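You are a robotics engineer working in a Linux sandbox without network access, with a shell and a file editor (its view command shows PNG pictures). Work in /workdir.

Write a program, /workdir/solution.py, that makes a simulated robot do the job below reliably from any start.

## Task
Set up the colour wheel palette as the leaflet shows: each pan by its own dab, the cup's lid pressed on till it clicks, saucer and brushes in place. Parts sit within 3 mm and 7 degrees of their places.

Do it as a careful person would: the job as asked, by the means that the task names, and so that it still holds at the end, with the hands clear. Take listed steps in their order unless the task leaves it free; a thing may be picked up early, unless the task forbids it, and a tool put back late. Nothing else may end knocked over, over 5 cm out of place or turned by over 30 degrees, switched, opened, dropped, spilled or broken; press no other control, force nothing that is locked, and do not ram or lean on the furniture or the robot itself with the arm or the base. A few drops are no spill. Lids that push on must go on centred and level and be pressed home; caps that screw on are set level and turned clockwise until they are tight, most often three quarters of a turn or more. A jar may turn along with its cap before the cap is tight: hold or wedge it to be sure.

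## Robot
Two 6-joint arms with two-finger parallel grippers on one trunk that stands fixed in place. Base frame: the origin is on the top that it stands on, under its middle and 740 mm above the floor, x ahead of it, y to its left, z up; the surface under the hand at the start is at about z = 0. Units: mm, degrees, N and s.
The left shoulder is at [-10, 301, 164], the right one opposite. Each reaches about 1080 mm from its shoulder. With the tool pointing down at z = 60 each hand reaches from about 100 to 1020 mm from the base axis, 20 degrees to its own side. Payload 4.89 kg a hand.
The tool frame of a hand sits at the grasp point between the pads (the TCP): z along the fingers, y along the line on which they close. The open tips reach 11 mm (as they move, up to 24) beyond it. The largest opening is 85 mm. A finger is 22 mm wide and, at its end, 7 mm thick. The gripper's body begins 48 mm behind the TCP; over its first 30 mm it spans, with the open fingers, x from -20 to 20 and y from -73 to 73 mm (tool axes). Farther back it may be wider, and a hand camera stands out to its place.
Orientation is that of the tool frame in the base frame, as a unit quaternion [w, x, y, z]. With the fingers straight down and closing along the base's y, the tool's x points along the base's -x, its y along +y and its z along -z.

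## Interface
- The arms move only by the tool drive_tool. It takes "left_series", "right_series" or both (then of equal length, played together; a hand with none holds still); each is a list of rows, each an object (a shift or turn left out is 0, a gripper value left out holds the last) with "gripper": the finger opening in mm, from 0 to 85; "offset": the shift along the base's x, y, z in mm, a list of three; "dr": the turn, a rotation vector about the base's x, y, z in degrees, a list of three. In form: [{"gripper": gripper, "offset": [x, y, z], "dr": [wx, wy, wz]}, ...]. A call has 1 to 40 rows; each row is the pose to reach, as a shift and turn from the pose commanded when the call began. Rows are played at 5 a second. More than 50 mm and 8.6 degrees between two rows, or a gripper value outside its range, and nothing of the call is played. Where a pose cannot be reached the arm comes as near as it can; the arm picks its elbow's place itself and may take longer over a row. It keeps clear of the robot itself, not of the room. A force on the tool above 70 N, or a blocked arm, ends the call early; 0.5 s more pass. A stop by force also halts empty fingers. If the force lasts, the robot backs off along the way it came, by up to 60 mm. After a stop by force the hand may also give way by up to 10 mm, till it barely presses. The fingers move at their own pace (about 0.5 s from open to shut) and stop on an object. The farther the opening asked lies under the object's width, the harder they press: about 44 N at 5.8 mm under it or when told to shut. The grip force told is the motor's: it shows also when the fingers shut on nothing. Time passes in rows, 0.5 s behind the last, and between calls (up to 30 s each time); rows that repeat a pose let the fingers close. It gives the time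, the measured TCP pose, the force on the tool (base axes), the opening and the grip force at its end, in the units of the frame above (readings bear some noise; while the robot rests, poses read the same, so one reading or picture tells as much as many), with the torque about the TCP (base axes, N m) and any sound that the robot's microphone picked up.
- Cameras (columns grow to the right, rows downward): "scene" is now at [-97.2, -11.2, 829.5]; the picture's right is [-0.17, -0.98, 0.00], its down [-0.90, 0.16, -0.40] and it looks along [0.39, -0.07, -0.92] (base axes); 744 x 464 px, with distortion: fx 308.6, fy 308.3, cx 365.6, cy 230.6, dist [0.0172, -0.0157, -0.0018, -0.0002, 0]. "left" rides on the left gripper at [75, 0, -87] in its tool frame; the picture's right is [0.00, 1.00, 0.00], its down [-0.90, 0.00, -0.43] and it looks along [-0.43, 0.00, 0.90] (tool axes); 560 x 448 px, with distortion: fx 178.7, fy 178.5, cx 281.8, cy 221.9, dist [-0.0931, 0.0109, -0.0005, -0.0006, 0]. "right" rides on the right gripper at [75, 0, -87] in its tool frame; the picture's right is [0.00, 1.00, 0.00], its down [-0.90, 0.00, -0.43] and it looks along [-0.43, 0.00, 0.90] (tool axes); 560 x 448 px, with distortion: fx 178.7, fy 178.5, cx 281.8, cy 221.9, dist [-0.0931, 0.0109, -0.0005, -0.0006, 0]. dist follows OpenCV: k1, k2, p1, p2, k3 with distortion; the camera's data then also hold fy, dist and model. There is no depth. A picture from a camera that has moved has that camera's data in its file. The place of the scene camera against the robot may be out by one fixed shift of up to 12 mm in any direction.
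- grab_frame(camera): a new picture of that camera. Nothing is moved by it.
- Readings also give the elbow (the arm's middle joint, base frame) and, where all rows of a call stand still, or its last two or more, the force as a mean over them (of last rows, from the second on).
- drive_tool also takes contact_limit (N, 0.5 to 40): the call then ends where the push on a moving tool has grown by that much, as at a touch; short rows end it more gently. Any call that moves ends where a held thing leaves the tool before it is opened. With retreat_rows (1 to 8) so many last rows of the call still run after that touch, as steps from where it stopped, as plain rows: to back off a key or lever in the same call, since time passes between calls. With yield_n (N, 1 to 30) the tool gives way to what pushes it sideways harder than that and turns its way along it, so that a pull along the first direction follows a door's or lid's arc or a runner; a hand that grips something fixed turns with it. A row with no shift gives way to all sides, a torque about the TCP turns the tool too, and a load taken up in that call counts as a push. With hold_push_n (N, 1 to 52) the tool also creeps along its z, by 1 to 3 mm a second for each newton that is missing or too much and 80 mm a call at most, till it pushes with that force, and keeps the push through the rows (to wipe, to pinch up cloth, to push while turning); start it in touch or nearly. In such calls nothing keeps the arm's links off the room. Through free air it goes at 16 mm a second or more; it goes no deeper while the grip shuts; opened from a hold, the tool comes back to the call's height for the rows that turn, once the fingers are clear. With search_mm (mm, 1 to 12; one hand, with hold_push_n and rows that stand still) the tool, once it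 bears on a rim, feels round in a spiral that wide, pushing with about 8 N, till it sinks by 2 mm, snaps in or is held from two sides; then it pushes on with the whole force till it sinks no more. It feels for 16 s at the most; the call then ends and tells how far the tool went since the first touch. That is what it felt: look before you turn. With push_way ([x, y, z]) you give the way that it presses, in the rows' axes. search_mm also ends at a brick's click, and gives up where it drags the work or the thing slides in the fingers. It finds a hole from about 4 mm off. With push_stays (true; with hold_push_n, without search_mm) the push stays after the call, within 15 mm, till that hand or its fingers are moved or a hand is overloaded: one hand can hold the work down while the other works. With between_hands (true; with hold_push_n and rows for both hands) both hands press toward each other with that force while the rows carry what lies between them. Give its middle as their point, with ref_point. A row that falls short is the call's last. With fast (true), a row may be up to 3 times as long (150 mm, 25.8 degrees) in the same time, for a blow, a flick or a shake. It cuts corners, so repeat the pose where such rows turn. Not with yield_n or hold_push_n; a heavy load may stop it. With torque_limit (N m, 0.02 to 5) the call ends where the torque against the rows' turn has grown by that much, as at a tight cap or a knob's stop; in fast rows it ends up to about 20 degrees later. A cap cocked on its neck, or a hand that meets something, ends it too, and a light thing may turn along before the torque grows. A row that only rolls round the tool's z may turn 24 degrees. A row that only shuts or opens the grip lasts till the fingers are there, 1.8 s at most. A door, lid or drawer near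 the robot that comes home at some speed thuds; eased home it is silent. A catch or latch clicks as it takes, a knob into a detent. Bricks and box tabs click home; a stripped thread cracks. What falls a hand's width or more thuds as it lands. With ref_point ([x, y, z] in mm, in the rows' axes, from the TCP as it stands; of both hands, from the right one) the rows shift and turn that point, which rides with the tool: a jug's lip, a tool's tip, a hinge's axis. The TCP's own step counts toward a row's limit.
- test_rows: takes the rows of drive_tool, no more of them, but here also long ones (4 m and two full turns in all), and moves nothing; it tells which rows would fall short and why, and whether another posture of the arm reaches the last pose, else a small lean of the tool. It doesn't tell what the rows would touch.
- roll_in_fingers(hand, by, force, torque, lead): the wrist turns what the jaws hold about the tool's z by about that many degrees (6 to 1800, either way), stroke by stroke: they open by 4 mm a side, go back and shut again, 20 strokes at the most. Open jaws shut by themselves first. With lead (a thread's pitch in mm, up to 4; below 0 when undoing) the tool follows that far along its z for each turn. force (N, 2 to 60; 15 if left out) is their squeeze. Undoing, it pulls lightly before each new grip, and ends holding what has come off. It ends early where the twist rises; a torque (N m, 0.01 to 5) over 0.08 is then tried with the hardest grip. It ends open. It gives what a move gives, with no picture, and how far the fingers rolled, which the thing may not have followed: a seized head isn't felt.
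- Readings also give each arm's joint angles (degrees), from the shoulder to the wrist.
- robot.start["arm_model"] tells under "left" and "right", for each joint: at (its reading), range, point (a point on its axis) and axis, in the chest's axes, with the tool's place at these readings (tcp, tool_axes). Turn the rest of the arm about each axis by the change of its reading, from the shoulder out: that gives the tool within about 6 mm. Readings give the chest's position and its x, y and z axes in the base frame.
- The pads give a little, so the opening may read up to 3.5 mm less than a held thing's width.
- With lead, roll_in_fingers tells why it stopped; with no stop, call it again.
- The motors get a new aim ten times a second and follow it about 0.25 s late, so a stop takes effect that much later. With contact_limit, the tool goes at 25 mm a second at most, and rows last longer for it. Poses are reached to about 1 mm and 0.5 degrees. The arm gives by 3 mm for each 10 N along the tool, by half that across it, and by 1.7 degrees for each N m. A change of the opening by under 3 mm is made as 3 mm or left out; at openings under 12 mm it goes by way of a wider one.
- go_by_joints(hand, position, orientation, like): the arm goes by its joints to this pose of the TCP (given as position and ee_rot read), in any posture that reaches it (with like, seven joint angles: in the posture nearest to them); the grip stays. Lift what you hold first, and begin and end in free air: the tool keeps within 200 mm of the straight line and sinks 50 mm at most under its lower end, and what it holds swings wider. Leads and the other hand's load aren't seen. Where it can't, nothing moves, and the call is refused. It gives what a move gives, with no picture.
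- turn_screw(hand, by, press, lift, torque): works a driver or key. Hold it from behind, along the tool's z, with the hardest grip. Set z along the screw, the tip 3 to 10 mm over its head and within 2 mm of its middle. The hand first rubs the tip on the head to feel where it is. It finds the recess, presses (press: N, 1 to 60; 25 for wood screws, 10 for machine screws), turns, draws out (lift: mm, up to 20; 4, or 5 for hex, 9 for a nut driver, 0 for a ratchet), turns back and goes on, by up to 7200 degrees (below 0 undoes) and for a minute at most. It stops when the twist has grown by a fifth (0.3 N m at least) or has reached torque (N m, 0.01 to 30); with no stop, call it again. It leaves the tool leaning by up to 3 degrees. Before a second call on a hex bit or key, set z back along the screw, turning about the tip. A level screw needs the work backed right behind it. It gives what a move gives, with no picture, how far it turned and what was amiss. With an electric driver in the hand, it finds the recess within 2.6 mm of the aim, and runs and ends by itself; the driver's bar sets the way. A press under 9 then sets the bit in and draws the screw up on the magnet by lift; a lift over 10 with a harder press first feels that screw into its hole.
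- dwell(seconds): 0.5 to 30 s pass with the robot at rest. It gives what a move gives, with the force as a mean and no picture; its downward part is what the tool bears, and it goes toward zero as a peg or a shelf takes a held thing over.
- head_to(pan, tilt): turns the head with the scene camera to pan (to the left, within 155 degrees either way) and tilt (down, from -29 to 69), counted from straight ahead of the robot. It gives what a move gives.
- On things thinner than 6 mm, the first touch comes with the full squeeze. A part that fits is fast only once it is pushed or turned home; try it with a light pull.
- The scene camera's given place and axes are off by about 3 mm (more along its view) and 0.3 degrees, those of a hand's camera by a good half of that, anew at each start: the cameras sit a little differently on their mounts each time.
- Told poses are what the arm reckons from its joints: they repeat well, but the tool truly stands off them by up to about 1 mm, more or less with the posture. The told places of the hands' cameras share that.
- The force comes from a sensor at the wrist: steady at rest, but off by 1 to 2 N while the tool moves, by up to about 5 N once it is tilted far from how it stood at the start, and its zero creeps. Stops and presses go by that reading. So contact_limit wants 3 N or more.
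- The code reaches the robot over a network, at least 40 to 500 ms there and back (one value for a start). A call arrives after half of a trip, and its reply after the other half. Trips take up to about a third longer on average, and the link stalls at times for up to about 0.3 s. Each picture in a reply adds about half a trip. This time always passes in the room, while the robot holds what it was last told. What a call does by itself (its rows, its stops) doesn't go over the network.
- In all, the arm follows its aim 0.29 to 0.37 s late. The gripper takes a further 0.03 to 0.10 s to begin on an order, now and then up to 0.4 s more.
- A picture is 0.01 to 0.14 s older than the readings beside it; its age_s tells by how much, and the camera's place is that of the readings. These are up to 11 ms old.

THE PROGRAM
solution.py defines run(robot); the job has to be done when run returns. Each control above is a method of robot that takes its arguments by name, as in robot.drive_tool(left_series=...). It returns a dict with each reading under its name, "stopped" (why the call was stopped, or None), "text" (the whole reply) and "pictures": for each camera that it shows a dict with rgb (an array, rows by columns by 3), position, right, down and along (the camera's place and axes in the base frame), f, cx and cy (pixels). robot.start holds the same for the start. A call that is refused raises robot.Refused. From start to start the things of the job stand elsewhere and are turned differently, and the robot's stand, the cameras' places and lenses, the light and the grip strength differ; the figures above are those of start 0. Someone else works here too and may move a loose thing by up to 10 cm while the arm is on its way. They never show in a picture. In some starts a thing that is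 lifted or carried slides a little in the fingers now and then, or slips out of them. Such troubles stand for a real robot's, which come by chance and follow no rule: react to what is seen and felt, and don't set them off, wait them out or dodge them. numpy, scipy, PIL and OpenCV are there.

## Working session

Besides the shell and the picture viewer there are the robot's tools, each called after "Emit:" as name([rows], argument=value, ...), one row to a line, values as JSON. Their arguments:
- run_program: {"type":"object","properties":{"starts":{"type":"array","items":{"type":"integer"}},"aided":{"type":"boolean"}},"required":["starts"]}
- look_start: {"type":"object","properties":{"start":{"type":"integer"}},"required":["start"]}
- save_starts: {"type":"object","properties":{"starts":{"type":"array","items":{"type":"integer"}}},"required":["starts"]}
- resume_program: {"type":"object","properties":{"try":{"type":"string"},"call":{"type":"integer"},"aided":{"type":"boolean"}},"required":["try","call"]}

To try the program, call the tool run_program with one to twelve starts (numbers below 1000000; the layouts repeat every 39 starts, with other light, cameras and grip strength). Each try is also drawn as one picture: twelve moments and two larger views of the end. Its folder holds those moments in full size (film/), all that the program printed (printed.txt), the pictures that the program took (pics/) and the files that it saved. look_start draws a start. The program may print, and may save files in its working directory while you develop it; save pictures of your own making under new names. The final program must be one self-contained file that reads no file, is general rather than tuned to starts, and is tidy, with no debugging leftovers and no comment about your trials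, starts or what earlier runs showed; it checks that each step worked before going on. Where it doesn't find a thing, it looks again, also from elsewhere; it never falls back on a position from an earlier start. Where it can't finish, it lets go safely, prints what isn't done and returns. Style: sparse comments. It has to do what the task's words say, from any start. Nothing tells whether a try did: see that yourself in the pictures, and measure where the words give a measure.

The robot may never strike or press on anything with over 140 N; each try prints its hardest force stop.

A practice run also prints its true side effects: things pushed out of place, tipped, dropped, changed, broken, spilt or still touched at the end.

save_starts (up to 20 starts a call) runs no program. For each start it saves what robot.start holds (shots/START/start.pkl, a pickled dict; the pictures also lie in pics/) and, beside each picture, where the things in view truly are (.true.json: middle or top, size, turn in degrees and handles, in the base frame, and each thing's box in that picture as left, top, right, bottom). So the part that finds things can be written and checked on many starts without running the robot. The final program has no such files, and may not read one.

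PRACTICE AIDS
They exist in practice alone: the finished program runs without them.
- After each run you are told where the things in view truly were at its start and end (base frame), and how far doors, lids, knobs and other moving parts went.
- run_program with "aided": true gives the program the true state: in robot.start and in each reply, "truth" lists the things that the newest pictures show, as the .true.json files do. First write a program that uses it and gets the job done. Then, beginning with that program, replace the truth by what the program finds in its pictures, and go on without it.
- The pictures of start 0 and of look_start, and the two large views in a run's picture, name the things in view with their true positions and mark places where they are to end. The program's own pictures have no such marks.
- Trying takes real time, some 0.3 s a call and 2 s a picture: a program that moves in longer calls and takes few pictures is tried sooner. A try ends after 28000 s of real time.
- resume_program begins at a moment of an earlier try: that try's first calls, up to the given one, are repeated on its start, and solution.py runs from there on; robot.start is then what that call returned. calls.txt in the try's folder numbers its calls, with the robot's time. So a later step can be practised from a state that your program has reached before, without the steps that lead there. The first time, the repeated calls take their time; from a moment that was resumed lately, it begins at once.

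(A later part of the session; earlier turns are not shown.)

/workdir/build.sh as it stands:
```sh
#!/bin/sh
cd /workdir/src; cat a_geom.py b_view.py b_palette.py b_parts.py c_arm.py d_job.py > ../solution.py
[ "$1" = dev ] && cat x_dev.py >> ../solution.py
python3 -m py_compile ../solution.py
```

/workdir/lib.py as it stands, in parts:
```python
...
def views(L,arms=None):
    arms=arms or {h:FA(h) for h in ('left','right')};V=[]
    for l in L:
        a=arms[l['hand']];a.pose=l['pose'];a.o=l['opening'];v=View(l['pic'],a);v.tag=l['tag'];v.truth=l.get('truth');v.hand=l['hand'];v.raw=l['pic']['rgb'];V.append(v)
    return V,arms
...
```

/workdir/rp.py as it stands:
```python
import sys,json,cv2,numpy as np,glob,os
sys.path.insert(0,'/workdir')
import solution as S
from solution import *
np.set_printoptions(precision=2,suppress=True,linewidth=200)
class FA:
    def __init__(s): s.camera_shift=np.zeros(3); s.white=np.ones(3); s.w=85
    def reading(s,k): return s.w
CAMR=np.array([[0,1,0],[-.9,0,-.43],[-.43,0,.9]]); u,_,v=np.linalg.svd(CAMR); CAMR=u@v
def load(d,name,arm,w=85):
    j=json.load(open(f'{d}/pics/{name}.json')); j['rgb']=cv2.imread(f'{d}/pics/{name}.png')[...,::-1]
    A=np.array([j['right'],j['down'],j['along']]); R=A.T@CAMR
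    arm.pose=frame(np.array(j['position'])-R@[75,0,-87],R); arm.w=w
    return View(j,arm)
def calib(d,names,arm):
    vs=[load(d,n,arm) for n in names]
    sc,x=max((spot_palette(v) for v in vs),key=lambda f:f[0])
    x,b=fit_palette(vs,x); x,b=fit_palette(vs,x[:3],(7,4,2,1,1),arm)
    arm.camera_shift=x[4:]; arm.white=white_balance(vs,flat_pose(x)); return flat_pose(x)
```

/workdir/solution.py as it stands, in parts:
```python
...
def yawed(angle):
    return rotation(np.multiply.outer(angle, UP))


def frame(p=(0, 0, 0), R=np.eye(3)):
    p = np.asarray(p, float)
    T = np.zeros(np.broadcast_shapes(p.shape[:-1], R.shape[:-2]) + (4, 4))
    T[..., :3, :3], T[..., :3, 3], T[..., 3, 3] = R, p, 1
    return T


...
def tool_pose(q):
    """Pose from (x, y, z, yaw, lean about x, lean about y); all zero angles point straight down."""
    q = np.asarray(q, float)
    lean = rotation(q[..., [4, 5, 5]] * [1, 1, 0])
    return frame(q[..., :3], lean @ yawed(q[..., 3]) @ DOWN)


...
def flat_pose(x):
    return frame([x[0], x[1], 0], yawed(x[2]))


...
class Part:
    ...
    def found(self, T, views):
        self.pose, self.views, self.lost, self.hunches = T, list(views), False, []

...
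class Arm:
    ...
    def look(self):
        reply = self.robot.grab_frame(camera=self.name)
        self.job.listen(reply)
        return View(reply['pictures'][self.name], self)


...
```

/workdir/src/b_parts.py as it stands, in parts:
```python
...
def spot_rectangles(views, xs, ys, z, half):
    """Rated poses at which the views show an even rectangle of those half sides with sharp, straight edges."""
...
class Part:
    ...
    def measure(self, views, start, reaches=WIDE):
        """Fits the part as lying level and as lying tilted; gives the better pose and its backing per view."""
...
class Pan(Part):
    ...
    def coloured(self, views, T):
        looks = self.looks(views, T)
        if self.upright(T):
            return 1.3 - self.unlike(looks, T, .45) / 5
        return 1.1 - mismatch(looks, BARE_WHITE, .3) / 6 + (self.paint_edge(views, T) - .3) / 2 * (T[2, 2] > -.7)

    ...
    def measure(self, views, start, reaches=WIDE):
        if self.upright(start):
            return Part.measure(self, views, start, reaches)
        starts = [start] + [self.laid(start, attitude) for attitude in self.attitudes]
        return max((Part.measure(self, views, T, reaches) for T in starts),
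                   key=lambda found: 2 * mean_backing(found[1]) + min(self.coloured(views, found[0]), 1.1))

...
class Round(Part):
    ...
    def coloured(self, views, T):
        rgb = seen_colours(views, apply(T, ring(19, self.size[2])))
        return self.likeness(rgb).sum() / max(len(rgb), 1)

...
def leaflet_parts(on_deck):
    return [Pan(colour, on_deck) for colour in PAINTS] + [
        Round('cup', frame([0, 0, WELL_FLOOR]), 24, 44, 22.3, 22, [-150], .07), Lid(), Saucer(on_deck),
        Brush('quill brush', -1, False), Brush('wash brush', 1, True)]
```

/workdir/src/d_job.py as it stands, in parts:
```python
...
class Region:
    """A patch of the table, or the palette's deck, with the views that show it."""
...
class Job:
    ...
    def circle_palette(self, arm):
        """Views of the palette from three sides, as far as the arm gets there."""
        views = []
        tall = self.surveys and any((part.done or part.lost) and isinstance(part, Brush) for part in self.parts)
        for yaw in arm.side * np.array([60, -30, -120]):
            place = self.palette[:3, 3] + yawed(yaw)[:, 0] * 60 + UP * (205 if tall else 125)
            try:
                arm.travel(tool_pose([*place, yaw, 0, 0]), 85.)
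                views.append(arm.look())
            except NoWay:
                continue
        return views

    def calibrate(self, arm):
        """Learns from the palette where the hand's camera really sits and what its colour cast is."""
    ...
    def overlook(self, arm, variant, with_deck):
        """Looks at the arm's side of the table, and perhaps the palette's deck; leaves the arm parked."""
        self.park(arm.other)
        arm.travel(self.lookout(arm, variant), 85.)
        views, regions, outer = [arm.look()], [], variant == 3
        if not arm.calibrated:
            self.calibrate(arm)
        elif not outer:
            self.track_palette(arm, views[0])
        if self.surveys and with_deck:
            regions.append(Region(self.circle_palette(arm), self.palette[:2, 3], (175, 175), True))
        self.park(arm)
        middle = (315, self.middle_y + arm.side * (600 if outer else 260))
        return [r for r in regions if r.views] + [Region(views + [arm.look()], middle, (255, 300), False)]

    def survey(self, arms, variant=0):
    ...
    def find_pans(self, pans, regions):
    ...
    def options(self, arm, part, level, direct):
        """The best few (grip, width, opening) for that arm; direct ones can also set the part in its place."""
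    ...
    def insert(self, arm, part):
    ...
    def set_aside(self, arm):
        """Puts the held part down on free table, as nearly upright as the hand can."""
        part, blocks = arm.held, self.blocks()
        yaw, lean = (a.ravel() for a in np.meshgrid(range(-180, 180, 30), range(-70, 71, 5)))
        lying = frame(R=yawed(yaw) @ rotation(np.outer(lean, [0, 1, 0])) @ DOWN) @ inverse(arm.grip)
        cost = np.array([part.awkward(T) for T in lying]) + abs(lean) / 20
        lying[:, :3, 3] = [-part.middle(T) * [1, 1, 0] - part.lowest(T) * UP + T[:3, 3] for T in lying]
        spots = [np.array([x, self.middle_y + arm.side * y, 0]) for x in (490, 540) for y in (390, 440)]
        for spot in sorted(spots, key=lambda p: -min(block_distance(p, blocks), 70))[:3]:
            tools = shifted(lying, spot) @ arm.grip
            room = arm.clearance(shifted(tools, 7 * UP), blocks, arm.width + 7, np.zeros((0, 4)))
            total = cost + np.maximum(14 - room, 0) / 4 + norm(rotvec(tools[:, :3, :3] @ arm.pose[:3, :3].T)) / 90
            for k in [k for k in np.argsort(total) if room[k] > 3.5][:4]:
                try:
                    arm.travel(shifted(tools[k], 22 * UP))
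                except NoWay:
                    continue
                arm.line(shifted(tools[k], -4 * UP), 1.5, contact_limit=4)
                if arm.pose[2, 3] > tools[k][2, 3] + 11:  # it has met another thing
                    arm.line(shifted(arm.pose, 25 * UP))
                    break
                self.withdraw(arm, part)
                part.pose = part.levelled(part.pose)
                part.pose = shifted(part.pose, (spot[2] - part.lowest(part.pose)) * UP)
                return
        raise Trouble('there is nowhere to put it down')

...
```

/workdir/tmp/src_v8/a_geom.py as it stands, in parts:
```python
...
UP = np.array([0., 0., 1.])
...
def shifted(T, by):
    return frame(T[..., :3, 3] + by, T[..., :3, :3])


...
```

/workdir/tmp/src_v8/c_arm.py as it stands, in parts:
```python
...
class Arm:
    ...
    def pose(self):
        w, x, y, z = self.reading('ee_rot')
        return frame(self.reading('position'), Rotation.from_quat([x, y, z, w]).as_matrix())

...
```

View /workdir/tmp/m.png

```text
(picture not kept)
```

View /workdir/runs/067_start35137/film.png

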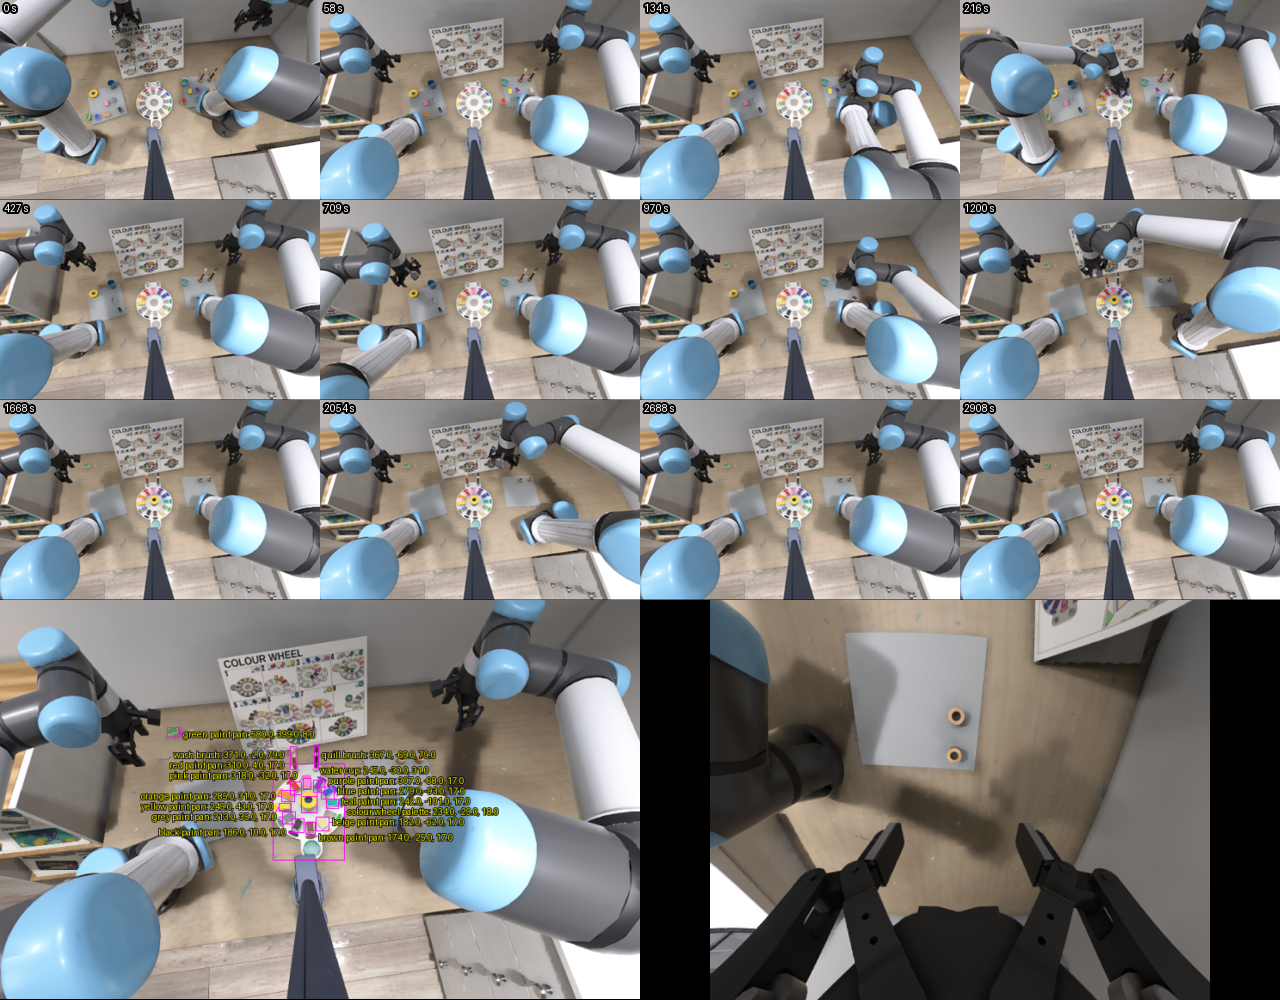

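```bash
cd /workdir && sed -n '/choosing a grip/,/--- handling/p' src/d_job.py; cat src/x_dev.py
```

```text
    # ------------------------------------------------------------ choosing a grip

    def seat_poses(self, arm, part, grip, width):
        """The tool poses that put the held part in its place, as (room, pose)."""
        poses = self.seat(part) @ frame(R=yawed(np.array(part.seat_turns, float))) @ grip
        blocks = self.blocks(part, deck=False)
        room = np.min([arm.clearance(T, blocks, width + 5, np.zeros((0, 4)))
                       for T in (poses, shifted(poses, (part.depth + 25) * UP))], 0)
        return list(zip(room, poses))

    def options(self, arm, part, level, direct):
        """The best few (grip, width, opening) for that arm; direct ones can also set the part in its place."""
        cost, grips, widths, openings, exact = part.grips(level)
        tools, blocks = part.pose @ grips, self.blocks(part, deck=False)
        room, lowest = np.zeros((2, len(tools)))
        for opening in np.unique(openings):
            k = openings == opening
            room[k] = np.min([arm.clearance(back(tools[k], d), blocks, opening) for d in (0, part.above)], 0)
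            tips = cuboid((-11, 11), (-opening / 2 - 3, opening / 2 + 3), [fingertip(widths[k][0] - 2)])
            lowest[k] = (tools[k, 2, :3] @ tips.T).min(1) + tools[k, 2, 3]
        floor = PALETTE_TOP if self.on_deck(part.pose[:3, 3]) else 0 if part.tilt(part.pose) < 5 else MAT - 1
        turn = norm(rotvec(tools[:, :3, :3] @ arm.pose[:3, :3].T))
        cost = cost + np.maximum(7 - room, 0) / 1.5 + turn / 70 + 1.2 * (lowest < MAT + .5)
        for grip in part.tried_grips:
            cost += 2.5 * ((abs(grips[:, :3, 1] @ grip[:3, 1]) > .99) & (norm((grips - grip)[:, :3, 3]) < 4))
        possible = (room > (1.5 if level else 3.5)) & (lowest > floor + .5) & (exact | (not direct))
        found = []
        for k in [k for k in np.argsort(cost) if possible[k]][:150]:
            seat_room = max(r for r, _ in self.seat_poses(arm, part, grips[k], widths[k])) if direct else 7
            if seat_room > 1.5:
                found.append((cost[k] + max(7 - seat_room, 0) / 1.5, k))
                if len(found) == 8:
                    break
        return [(grips[k], widths[k], openings[k]) for _, k in sorted(found)[:3]]

    def grip_choices(self, part):
        """Yields (arm, grip, width, opening, direct), the most promising first."""
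        near, far = self.arms_for(part)
        for arm, level, direct in ((near, 0, True), (near, 1, True), (near, 2, False), (near, 1, False),
                                   (far, 0, True), (far, 1, True), (near, 3, False), (far, 2, False)):
            self.park(arm.other)
            for option in self.options(arm, part, level, direct):
                yield (arm, *option, direct)
        part.lost = True
        raise NoWay('no grip can be reached')

    def reach_for(self, part):
        """Brings an open hand to just above the part."""
        for arm, grip, width, opening, direct in self.grip_choices(part):
            goal = part.pose @ grip
            try:
                arm.travel(back(goal, part.above), opening)
            except NoWay:
                continue
            if arm.reaches(np.array([back(goal, d) for d in np.linspace(part.above, 0, 4)])):
                return arm, grip, width, direct

    # ------------------------------------------------------------ handling


import pickle, time, traceback
_run = run
ONLY=[];DROP={}
def run(robot):
    LOG=[];f=open('log.txt','w');TR={};J=[]
    np.set_printoptions(precision=1,suppress=True,linewidth=200)
    TN={'cup':'water cup','lid':'splash lid','saucer':'glazed saucer'}
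    def tn(p): return TN.get(p.name,p.name.replace(' pan',' paint pan'))
    def upd(r):
        t=r.get('truth') if isinstance(r,dict) else None
        if isinstance(t,dict): t=t['things']
        for u in t or []: TR[u['name']]=u
    if 'scene' not in robot.start.get('pictures',{}):
        robot.start.setdefault('pictures',{}).update({c:robot.grab_frame(camera=c)['pictures'][c] for c in ('scene','left','right')})
    upd(robot.start)
    def w(*a): print(f"{J[0].state['time_s']:6.1f}" if J else '',*a,file=f,flush=True)
    def err(p,T=None):
        T=p.pose if T is None else T;u=TR.get(tn(p))
        if T is None: return 'none'
        s=f"{p.middle(T)} t{angle_between(T[:3,2],UP):.0f}"
        if u: s+=f" err {p.middle(T)-u['centre']} y{0 if p.radius else wrap(heading(T[:3,0])-u['yaw'],180):.0f} truetilt {u['tilt']}"
        return s
    class R:
        Refused=robot.Refused;start=robot.start;n=0
        def __getattr__(s,k):
            def call(**kw):
                R.n+=1;arm=next((a for a in J[0].arms if a.held),None) if J else None
                if k=='drive_tool' and arm and len(kw)==1 and DROP.get(arm.held.name) and TAG[-1].startswith('insert') and len(kw[arm.name+'_series'])>3:
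                    lean,frac=DROP[arm.held.name].pop(0);key=arm.name+'_series';rows=kw[key]
                    r=robot.drive_tool(**{key:rows[:max(int(len(rows)*frac),1)]});J[0].state=r
                    if lean: robot.drive_tool(**{key:[{'offset':[0,0,4.*i],'dr':(arm.pose[:3,1]*lean*i/10).tolist()} for i in range(1,11)]})
                    robot.drive_tool(**{key:[{'gripper':arm.asked+25}]*5});r=robot.drive_tool(**{key:[{'gripper':arm.asked}]*2});r['stopped']='DROPPED'
                else: r=getattr(robot,k)(**kw)
                upd(r)
                if k=='drive_tool':
                    o={a:b for a,b in kw.items() if 'series' not in a};h='left' if 'left_series' in kw else 'right'
                    snd=[l for l in r['text'].split('\n') if 'sound' in l or 'heard' in l or 'click' in l or 'thud' in l or 'went since' in l]
                    snd+=[l[:150] for l in r['text'].split('\n') if 'short' in l]
                    if o or r['stopped'] or snd: w(f'   #{R.n}',o,'z',r[h+'_position'][2],'F',r[h+'_contact_force'],'o',r[h+'_opening'],re.sub(r'; the commanded.*|\(\w+ hand\)|stopped in|the force on the tool changed by as much as was asked','',str(r['stopped']))[:110],snd)
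                if k=='test_rows' and 'fall short' in r['text']: w('   TEST',r['text'][:160].replace('\n',' '))
                return r
            return call
    R.TR=TR;R.tn=staticmethod(tn)
    init=Job.__init__
    def i2(s,r): init(s,r);J.append(s)
    Job.__init__=i2
    look=Arm.look
    def l2(s):
        v=look(s);LOG.append(dict(view=dict(v.__dict__,arm=None,rgb=v.rgb.round().clip(0,255).astype(np.uint8)),hand=s.name,tag=TAG[-1],truth=dict(TR),n=R.n,shift=s.camera_shift,white=s.white,palette=J[0].palette,grip=s.grip if s.held else None,poses={p.name:p.pose for p in J[0].parts}));return v
    Arm.look=l2;TAG=['']
    def hook(cls,name,after):
        fn=getattr(cls,name)
        def g(s,*a,**k):
            TAG.append(name+' '+' '.join(x.name for x in a if isinstance(x,Part)))
            try: r=fn(s,*a,**k)
            except Trouble as e:
                if not hasattr(e,'seen'): w('!!',TAG[-1],e)
                e.seen=1;raise
            finally: TAG.pop()
            if after: after(s,r,*a)
            return r
        setattr(cls,name,g)
    last=[None]
    for c in (Part,Brush):
        def mk(fn):
            def m(s,*a):
                r=fn(s,*a);last[0]=r;return r
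            return m
        c.measure=mk(c.measure)
    hook(Job,'survey',lambda s,r,*a:w('survey',s.palette_coords(),[x.camera_shift for x in s.arms],'lost',[p.name for p in s.parts if p.lost],*[f'\n      {p.name} {err(p)}' for p in s.parts if not p.done and not p.lost and tn(p) in TR and norm(p.middle(p.pose)-TR[tn(p)]['centre'])>5]))
    hook(Job,'observe',lambda s,r,p,v:w('  obs',err(p),'b',(last[0][1]*100).round(),'c',round(p.coloured(v[-1:],p.pose),2)))
    hook(Job,'reach_for',lambda s,r,p:w(f'reach #{R.n}',p.name,r[0].name,r[0].coords(p.pose@r[1]),'slant',round(angle_between(r[1][:3,2],-UP)),r[2],r[3]))
    hook(Job,'pick',lambda s,r,p:w('  picked',r[0].reading('opening'),r[0].reading('finger_force'),inverse(r[0].grip)[:3,3]))
    hook(Job,'measure_in_hand',lambda s,r,arm,v:w('  in hand',inverse(arm.grip)[:3,3],err(arm.held,arm.pose@inverse(arm.grip)),'pal',s.palette_coords()))
    hook(Job,'insert',lambda s,r,arm,p:w('  home',(arm.pose@inverse(arm.grip)-s.seat(p))[:3,3]))
    lf=[None];fit=Part.fit
    def f2(s,*a): lf[0]=fit(s,*a);return lf[0]
    Part.fit=f2
    hook(Job,'at_seat',lambda s,r,p,v:w('  SEATED' if r else '  ?seat',p.name,(lf[0][0]-s.seat(p))[:3,3],round(p.twist(lf[0][0],s.seat(p))),round(np.mean(np.r_[lf[0][1][0],0]),2),round(p.coloured([v],lf[0][0]),2),err(p,s.seat(p))))
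    hook(Job,'examine',lambda s,r,p,v:w('  EXAM ok' if p.done else '  !!NOT SEATED',p.name,p.middle(last[0][0])-p.middle(s.seat(p)),err(p,last[0][0]),(last[0][1]*100).round(),round(p.coloured(v,last[0][0]),2)))
    for n in ('set_aside','calibrate','overlook','search','track_palette','look_across','confirm','press_lid','review','inspect')+(('confirm_look','circle_palette') if hasattr(Job,'confirm_look') else ()): hook(Job,n,(lambda s,r,*a:w('  aside done')) if n=='set_aside' else (lambda s,r,*a:w('  click',s.clicked)) if n=='press_lid' else (lambda s,r,*a:w(f'  {"review"} done')) if n=='review' else None)
    if DROP.get('swap'):
        sv=Job.survey
        def s2(s,*a):
            sv(s,*a)
            if s.surveys==1:
                a,b=[p for p in s.parts if p.name in DROP['swap']];a.pose,b.pose,a.views,b.views=b.pose,a.pose,b.views,a.views
        Job.survey=s2
    if ONLY:
        pl=Job.place
        def p2(s,p):
            if p.name in ONLY: return pl(s,p)
            p.done=True
        Job.place=p2;Job.review=lambda s:None
    try: _run(R())
    except Exception: w(traceback.format_exc());print(traceback.format_exc()[-600:])
    job=J[0]
    for p in job.parts:
        u=TR.get(tn(p));S=job.seat(p)
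        if p.name not in('lid','saucer') and u and (norm(p.middle(S)-u['centre'])>2.6 or u['tilt']>4 or (not p.radius and abs(wrap(heading(S[:3,0])-u['yaw'],180))>5)): w('FINAL off',p.name,err(p,S))
    w('END',R.n,time.process_time())
    pickle.dump(LOG,open('log.pkl','wb'))
```

```bash
cd /workdir && cat > tmp/r137.py <<'E'
import sys,time; sys.path.insert(0,'/workdir')
from rp import *
d='runs/067_start35137'
fs=sorted([os.path.basename(f)[:-4] for f in glob.glob(d+'/pics/*.png')],key=lambda f:int(f.split('_')[0]))[3:]
name={int(f.split('_')[0]):f for f in fs}
L=FA(); P=calib(d,[f for f in fs if 'left' in f][1:4],L)
def V(n,w=85): return load(d,name[n],L,w)
for n in (315,319):
    v=V(n,40); pan=[p for p in leaflet_parts(lambda p:False) if p.name=='green pan'][0]
    c=spot_rectangles([v],np.arange(420,660,1.25),np.arange(280,480,1.25),17,(16,10))
    for s,T in c[:3]:
        M,b=pan.measure([v],shifted(T,-17*UP)); print(n,round(float(s),2),M[:3,3],b,round(float(pan.coloured([v],M)),2))
for pair in ((323,337),(341,354),(373,387),(505,519),(528,542)):
    vs=[V(n) for n in pair]
    for label,regs in (('old',[((315,260),(255,300))]),('wide',[((370,260),(310,300))]),('corner',[((315,260),(255,300)),((610,460),(70,150))])):
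        j=Job.__new__(Job); j.palette=P; j.middle_y=P[1,3]; j.parts=leaflet_parts(j.on_deck); j.surveys=1
        pans=[p for p in j.parts if p.name in('green pan','grey pan','black pan')]
        t=time.process_time()
        j.find_pans(pans,[Region(vs,(m[0],j.middle_y+m[1]),h,False) for m,h in regs])
        print(pair,label,'%.1fs'%(time.process_time()-t),[(p.name[:5],None if p.lost else p.pose[:3,3].round()) for p in pans])
E
python3 tmp/r137.py
```

```text
315 0.55 [492.02 410.5   -0.31] [0.85] 1.12
315 0.39 [648.17 357.41   0.85] [0.24] -1.31
315 0.37 [650.8  458.     0.01] [0.17] -1.36
319 0.43 [648.48 462.49   0.02] [0.14] -1.33
319 0.42 [578.69 395.92   0.06] [0.9] 1.02
319 0.38 [440.04 466.17  -0.03] [0.12] -1.36
(323, 337) old 2.0s [('green', None), ('grey ', array([296., 219.,   7.])), ('black', array([225., 177.,   6.]))]
(323, 337) wide 2.0s [('green', array([582., 398.,  -0.])), ('grey ', array([296., 219.,   7.])), ('black', array([225., 177.,   6.]))]
(323, 337) corner 2.8s [('green', array([582., 398.,  -0.])), ('grey ', array([296., 219.,   7.])), ('black', array([225., 177.,   6.]))]
(341, 354) old 1.7s [('green', None), ('grey ', array([296., 219.,   7.])), ('black', array([225., 178.,   6.]))]
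(341, 354) wide 1.9s [('green', array([582., 398.,  -0.])), ('grey ', array([296., 219.,   7.])), ('black', array([225., 178.,   6.]))]
(341, 354) corner 2.8s [('green', array([582., 398.,  -0.])), ('grey ', array([296., 219.,   7.])), ('black', array([225., 178.,   6.]))]
(373, 387) old 1.8s [('green', None), ('grey ', array([295., 218.,   5.])), ('black', array([225., 177.,   6.]))]
(373, 387) wide 1.9s [('green', array([582., 398.,  -0.])), ('grey ', array([295., 218.,   5.])), ('black', array([225., 177.,   6.]))]
(373, 387) corner 2.8s [('green', array([582., 398.,  -0.])), ('grey ', array([295., 218.,   5.])), ('black', array([225., 177.,   6.]))]
(505, 519) old 1.8s [('green', None), ('grey ', array([296., 219.,   7.])), ('black', array([225., 178.,   6.]))]
(505, 519) wide 2.0s [('green', array([580., 397.,   2.])), ('grey ', array([296., 219.,   7.])), ('black', array([225., 178.,   6.]))]
(505, 519) corner 2.8s [('green', array([580., 397.,   2.])), ('grey ', array([296., 219.,   7.])), ('black', array([225., 178.,   6.]))]
(528, 542) old 1.8s [('green', None), ('grey ', array([295., 218.,   4.])), ('black', array([223., 176.,   2.]))]
(528, 542) wide 2.0s [('green', array([582., 398.,  -0.])), ('grey ', array([295., 218.,   4.])), ('black', array([223., 176.,   2.]))]
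(528, 542) corner 2.9s [('green', array([582., 398.,  -0.])), ('grey ', array([295., 218.,   4.])), ('black', array([223., 176.,   2.]))]
```

```bash
cd /workdir && cat src/c_arm.py
```

```text
# ---------------------------------------------------------------- moving

class Trouble(Exception):
    """A step did not work; the caller looks again and retries."""


class NoWay(Trouble):
    """No way to do it was found, and nothing was touched."""


class Arm:
    def __init__(self, job, name, side):
        self.job, self.robot, self.name, self.side = job, job.robot, name, side
        self.width = self.asked = 85.
        self.load = np.zeros((0, 4))
        self.camera_shift, self.white, self.calibrated = np.zeros(3), np.ones(3), False
        self.held = self.grip = None

    def reading(self, key):
        return self.job.state[f'{self.name}_{key}']

    @property
    def pose(self):
        w, x, y, z = self.reading('ee_rot')
        return frame(self.reading('position'), Rotation.from_quat([x, y, z, w]).as_matrix())

    @property
    def other(self):
        return next(arm for arm in self.job.arms if arm is not self)

    def coords(self, T):
        """Inverse of tool_pose, with the yaw unwound to the turn that the wrist really has."""
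        lean = swing(-UP, T[:3, 2])
        yaw = heading((rotation(-lean) @ T[:3, :3] @ DOWN)[:, 0])
        posture = Posture(self.side, T[None])
        wound = posture.pan[0] - posture.roll[0]
        return np.r_[T[:3, 3], wound + wrap(yaw - wound), lean[:2]]

    def balls(self, T, width, load):
        local = np.vstack([hand_balls(width), load])
        posture = Posture(self.side, T)
        hand = T[:, None, :3, 3] + local[:, :3] @ T[:, :3, :3].transpose(0, 2, 1)
        centres = np.concatenate([hand, posture.wrist, posture.forearm], 1)
        return centres, np.r_[local[:, 3], 45, 45, 53, [52] * 6], posture

    def clearance(self, T, blocks, width=None, load=None):
        """For each pose, the least room to the robot itself, to the furniture and to the blocks."""
        T = np.reshape(T, (-1, 4, 4))
        p, r, posture = self.balls(T, self.width if width is None else width, self.load if load is None else load)
        own = [(segment_distance(p[:, :-6], a[:, None], b[:, None]) - r[:-6] - size).min(1)
               for a, b, size in posture.bars]
        q, sizes, away = self.other.balls(self.other.pose[None], self.other.width, self.other.load)
        big, theirs = r > 15, sizes > 15
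        near = [(norm(p[:, big, None] - q[0, theirs]) - r[big, None] - sizes[theirs]).min((1, 2)) - 15]
        near += [(segment_distance(p, a[0], b[0]) - r - size).min(1) - 15 for a, b, size in away.bars]
        fixed = np.minimum(segment_distance(p, *MAST) - 20, block_distance(p, STAND)) - 2
        around = np.minimum(self.job.furniture_distance(p), block_distance(p, blocks))
        return np.min([posture.room, np.min(own, 0) - 2, *near, (np.minimum(fixed, around) - r).min(1)], 0)

    def rows(self, poses, width=None):
        start = self.pose
        grip = {} if width is None else {'gripper': float(width)}
        rows, turn = [], np.zeros(3)
        for T in poses:
            short = rotvec(T[:3, :3] @ start[:3, :3].T)
            turn = min((short, short - 360 * unit(short)), key=lambda v: norm(v - turn))
            rows.append({'offset': (T[:3, 3] - start[:3, 3]).tolist(), 'dr': turn.tolist(), **grip})
        return rows

    def drive(self, rows, **options):
        try:
            self.job.state = self.robot.drive_tool(**{self.name + '_series': rows}, **options)
        except self.robot.Refused as refusal:
            raise Trouble(f'move refused: {refusal}')
        self.job.listen(self.job.state)
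        return self.job.state['stopped']

    def off(self, T):
        return norm(self.pose[:3, 3] - T[:3, 3]), norm(rotvec(self.pose[:3, :3] @ T[:3, :3].T))

    def reaches(self, poses):
        poses = poses[np.unique(np.linspace(0, len(poses) - 1, 30).round().astype(int))]
        try:
            reply = self.robot.test_rows(**{self.name + '_series': self.rows(poses)})
        except self.robot.Refused:
            return False
        return 'fall short' not in reply['text']

    @staticmethod
    def sample(corners, step, turn=7.5):
        """Poses along straight legs through the corners, at most step and turn apart."""
        path = []
        for a, b in zip(corners, corners[1:]):
            d = b - a
            lean = max(norm(a[4:]), norm(b[4:]))
            count = max(norm(d[:3]) / step, np.hypot(d[3], norm(d[4:])) * (1 + lean / 300) / turn)
            if count > .02:
                path.append(np.linspace(a, b, int(count) + 2)[1:])
        return [tool_pose(leg) for leg in path or [corners[-1][None]]]

    def routes(self, a, b):
        """Ever more roundabout ways from a to b, as lists of corners."""
        def lifted(q, z, straight):
            back = UP if straight else -tool_pose(q)[:3, 2]
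            return np.r_[q[:3] + back * max(z - q[2], 0) / max(back[2], .5), q[3:]]

        yield [a, b]
        heights = [z for z in (80, 120, 160, 200, 250, 310) if z > min(a[2], b[2]) + 10] or [0]
        for z in heights:
            yield [a, lifted(b, z, False), b]
            yield [a, lifted(a, z, False), b]
            for straight in (False, True):
                yield [a, lifted(a, z, straight), lifted(b, z, straight), b]
        rng = np.random.default_rng(0)
        for k in range(260):
            ends = [lifted(q, q[2] + rng.uniform(0, 40 + k), rng.random() < .4) for q in (a, b)]
            hub = ends[0] + rng.uniform(0, 1, 6) * (ends[1] - ends[0])
            hub[:3] = rng.uniform(250, 470), hub[1] + rng.normal() * (30 + k / 3), rng.uniform(80, 130 + k)
            hub[4:] *= rng.random()
            yield [a, ends[0], hub, ends[1], b]

    def plan(self, goal, width, margin=14.):
        """Routes to the goal, best first; near its ends a route may be as tight as they are."""
        a, b = self.coords(self.pose), self.coords(goal)
        blocks = self.job.blocks()
        ends = self.clearance(tool_pose([a, b]), blocks, width)
        found, good = [], 0
        for corners in self.routes(a, b):
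            path = np.concatenate(self.sample(corners, 14., 7.5))
            gone = np.cumsum(np.r_[0, norm(np.diff(path[:, :3, 3], axis=0))])
            wanted = np.minimum(margin, np.minimum(ends[0] - 1 + gone / 5, ends[1] - 1 + (gone[-1] - gone) / 5))
            lack = max((wanted - self.clearance(path, blocks, width)).max(), 0)
            if lack < margin - 4:
                effort = sum(len(leg) + 1 for leg in self.sample(corners, 45.))
                found.append((effort + 10 * lack, len(found), corners))
                good += lack == 0
                if good >= (1 if len(corners) < 5 else 4):
                    break
        return [corners for _, _, corners in sorted(found)]

    def travel(self, goal, width=None):
        """Goes round all known obstacles to the goal, and brings the fingers to width on the way."""
        if width is not None and width < self.width - 10:
            self.fingers(width)
        for corners in self.plan(goal, self.width if width is None else max(width, self.width))[:5]:
            legs = self.sample(corners, 36. if len(self.load) else 46.)
            if self.reaches(np.concatenate(legs)):
                break
        else:
            raise NoWay('no clear way')
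        poses = []
        for leg in legs:
            if len(leg) > 1:
                last = self.coords(leg[-2]) * .3 + self.coords(leg[-1]) * .7
                leg = np.insert(leg, -1, tool_pose(last), 0)
            poses += list(leg)
        while poses:
            count, start = 0, self.pose[:3, :3]
            while count < min(len(poses), 40) and norm(rotvec(poses[count][:3, :3] @ start.T)) < 165:
                count += 1
            stopped = self.drive(self.rows(poses[:count], width))
            self.width = self.width if width is None else width
            if stopped or self.off(poses[count - 1])[0] > 6:
                raise Trouble(stopped or 'the hand fell short on its way')
            poses = poses[count:]

    def line(self, goal, step=15., width=None, **options):
        """A straight move; returns why it was stopped, if it was."""
        poses = self.sample([self.coords(self.pose), self.coords(goal)], step, 5.)[0]
        stopped = self.drive(self.rows(poses, width), **options)
        self.width = self.width if width is None else width
        return stopped

    def settle(self, goal):
        for _ in range(2):
            shift, turn = self.off(goal)
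            if shift > .8 or turn > .6:
                self.line(goal)

    def fingers(self, width):
        self.drive([{'gripper': float(min(width, 85))}] * 2)
        self.asked, self.width = width, max(width, self.reading('opening'))

    def take(self, part, grip):
        """Notes that the part is held, with the tool at the pose grip in its frame."""
        self.held, self.grip = part, grip
        self.load = np.c_[apply(inverse(grip), part.balls[:, :3]), part.balls[:, 3]]

    def holds(self):
        return self.held is not None and self.reading('opening') > (self.asked + self.width) / 2

    def check_hold(self):
        if not self.holds():
            raise Trouble('it slipped out of the fingers')

    def let_go(self, width):
        if not self.held.lost:
            self.held.found(self.pose @ inverse(self.grip), [])
        self.held, self.load = None, np.zeros((0, 4))
        self.fingers(width)

    def look(self):
        reply = self.robot.grab_frame(camera=self.name)
        self.job.listen(reply)
        return View(reply['pictures'][self.name], self)
```

```bash
cd /workdir && python3 - <<'E'
s=open('src/d_job.py').read()
old='''        middle = (315, self.middle_y + arm.side * (600 if outer else 260))
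        return [r for r in regions if r.views] + [Region(views + [arm.look()], middle, (255, 300), False)]
'''
new='''        views.append(arm.look())
        regions.append(Region(views, (315, self.middle_y + arm.side * (600 if outer else 260)), (255, 300), False))
        if self.surveys:  # the corner beside the leaflet
            regions.append(Region(views, (610, self.middle_y + arm.side * 460), (70, 150), False))
        return [region for region in regions if region.views]
'''
assert old in s
open('src/d_job.py','w').write(s.replace(old,new))
E
./build.sh; cat > tmp/reach.py <<'E'
import sys,time; sys.path.insert(0,'/workdir')
import os; os.environ['OMP_NUM_THREADS']='1'
from solution import *
class Rb: pass
def q(T):
    x,y,z,w=Rotation.from_matrix(T[:3,:3]).as_quat(); return [w,x,y,z]
for side in (1,):
    r=Rb(); r.start={}
    for n,s in (('left',1),('right',-1)):
        T=tool_pose([370,s*400-29,220,90*s,0,0]); r.start.update({n+'_position':T[:3,3],n+'_ee_rot':q(T),n+'_opening':85})
    j=Job(r); j.palette=flat_pose([246,-29,-3]); j.middle_y=-29; j.surveys=1
    pan=[p for p in j.parts if p.name=='green pan'][0]; arm=j.arms[0 if side>0 else 1]
    for y in (320,340,400,480,505,525):
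        row=[]
        for x in (440,490,560,600,640,660):
            s=''
            for yaw in (0,45,90,135):
                pan.found(frame([x,side*y-29,0],yawed(yaw)),[]); c='-'
                for ch,(level,direct) in zip('D1aab',((0,True),(1,True),(2,False),(1,False),(3,False))):
                    if j.options(arm,pan,level,direct): c=ch; break
                s+=c
            row.append(f'{x}:{s}')
        print(side,y,*row,flush=True)
E
time python3 tmp/reach.py
```

```text
1 320 440:aDaD 490:--a- 560:---- 600:---- 640:---- 660:----
1 340 440:DDDD 490:1a1a 560:---- 600:---- 640:---- 660:----
1 400 440:DDDD 490:DDDD 560:DDDD 600:DDDD 640:aaaa 660:aaaa
1 480 440:1111 490:1111 560:1111 600:1111 640:b1a1 660:b1b1
1 505 440:1a1a 490:1111 560:1111 600:1a1a 640:baaa 660:baba
1 525 440:1a1a 490:1a1a 560:1a1b 600:aaab 640:-aa- 660:-a--
real	0m55.121s
user	0m53.272s
sys	0m1.798s
```

```bash
cd /workdir && sed -i 's/for x in (490, 540) for y in (390, 440)\]/for x in (490, 540) for y in (430, 390)]/' src/d_job.py && ./build.sh && cp solution.py tmp/solution_v12.py && diff tmp/solution_v11.py solution.py; awk 'length>120' solution.py | wc -l; md5sum solution.py; ./build.sh dev
```

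```text
1290,1291c1290,1294
<         middle = (315, self.middle_y + arm.side * (600 if outer else 260))
<         return [r for r in regions if r.views] + [Region(views + [arm.look()], middle, (255, 300), False)]
---
>         views.append(arm.look())
>         regions.append(Region(views, (315, self.middle_y + arm.side * (600 if outer else 260)), (255, 300), False))
>         if self.surveys:  # the corner beside the leaflet
>             regions.append(Region(views, (610, self.middle_y + arm.side * 460), (70, 150), False))
>         return [region for region in regions if region.views]
1625c1628
<         spots = [np.array([x, self.middle_y + arm.side * y, 0]) for x in (490, 540) for y in (390, 440)]
---
>         spots = [np.array([x, self.middle_y + arm.side * y, 0]) for x in (490, 540) for y in (430, 390)]
0
c73111de2c02ccc3c7697ce491ddde4c  solution.py
```

Emit:
resume_program(try="067_start35137", call=281, aided=false)

```text
start 35137: the program ran to its end; ended at 973 s after 412 calls; force stops 0; side effects: none; picture: runs/068_start35137/film.png
truly, at the start (base frame, mm): colour wheel palette middle [235.0, -29.0, 18.0], turned -2.0 degrees; blue paint pan middle [198.0, 311.0, 14.0], turned 13.0 degrees; orange paint pan middle [205.0, 255.0, 14.0], turned 90.0 degrees; black paint pan middle [226.0, 178.0, 14.0], turned 24.0 degrees; green paint pan middle [207.0, 363.0, 12.0], turned -11.0 degrees; pink paint pan middle [281.0, 259.0, 14.0], turned 10.0 degrees; grey paint pan middle [296.0, 219.0, 14.0], turned 1.0 degrees; red paint pan middle [234.0, -207.0, 8.0], turned 178.0 degrees; teal paint pan middle [237.0, -302.0, 14.0], turned -98.0 degrees; brown paint pan middle [226.0, -399.0, 14.0], turned 50.0 degrees; yellow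 paint pan middle [294.0, -262.0, 14.0], turned -12.0 degrees; purple paint pan middle [296.0, -309.0, 14.0], turned -154.0 degrees; beige paint pan middle [285.0, -397.0, 14.0], turned 7.0 degrees; wash brush middle [363.0, -346.0, 76.0], turned -94.0 degrees; quill brush middle [359.0, -408.0, 76.0], turned -94.0 degrees; water cup middle [398.0, 220.0, 28.0], turned 82.0 degrees
truly, at the end (base frame, mm): colour wheel palette middle [234.0, -29.0, 18.0], turned -3.0 degrees; blue paint pan middle [279.0, -93.0, 17.0], turned 117.0 degrees; orange paint pan middle [284.0, 31.0, 17.0], turned 57.0 degrees; black paint pan middle [185.0, 10.0, 17.0], turned -33.0 degrees; green paint pan middle [207.0, -90.0, 17.0], turned 57.0 degrees; pink paint pan middle [318.0, -32.0, 17.0], turned -3.0 degrees; grey paint pan middle [212.0, 34.0, 17.0], turned -63.0 degrees; red paint pan middle [309.0, 4.0, 17.0], turned -153.0 degrees; teal paint pan middle [242.0, -101.0, 17.0], turned -93.0 degrees; brown paint pan middle [173.0, -26.0, 17.0], turned -3.0 degrees; yellow paint pan middle [249.0, 43.0, 17.0], turned 87.0 degrees; purple paint pan middle [306.0, -68.0, 17.0], turned 147.0 degrees; beige paint pan middle [182.0, -63.0, 17.0], turned 27.0 degrees; wash brush middle [370.0, -1.0, 79.0], turned -98.0 degrees; quill brush middle [367.0, -68.0, 79.0], turned -97.0 degrees; water cup middle [245.0, -29.0, 31.0], turned 79.0 degrees
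red pan: it is not where it was
Everything is in its place.
```

```bash
cd /workdir && ./build.sh && md5sum solution.py tmp/solution_v12.py; d=$(ls -d runs/068* | tail -1); grep -n -A14 "survey" $d/log.txt | grep -v "^--" | grep -i -e survey -e green -e '!!' | cut -c1-200 | head -40
```

```text
c73111de2c02ccc3c7697ce491ddde4c  solution.py
c73111de2c02ccc3c7697ce491ddde4c  tmp/solution_v12.py
1: 436.6 survey [245.3 -28.9  -3. ] [array([-2.7, -0.8,  4. ]), array([-1.9,  1.9,  2.9])] lost ['orange pan', 'yellow pan', 'blue pan', 'purple pan', 'pink pan', 'beige pan', 'green pan']
2- 469.6 !! observe red pan it is not where it was
4: 497.2 survey [246.1 -29.2  -3.1] [array([-2.7, -0.8,  4. ]), array([-1.9,  1.9,  2.9])] lost ['green pan']
12: 577.6 survey [244.9 -29.8  -3.1] [array([-2.7, -0.8,  4. ]), array([-1.9,  1.9,  2.9])] lost []
14- 591.4 reach #132 green pan left [581.1 394.9  34.4 -72.9  11.5   3.5] slant 12 22.0 True
22- 617.0   EXAM ok green pan [ 0.6 -0.2  0.1] [206.8 -90.5  17.1] t0 [63. 85.] 1.23
```

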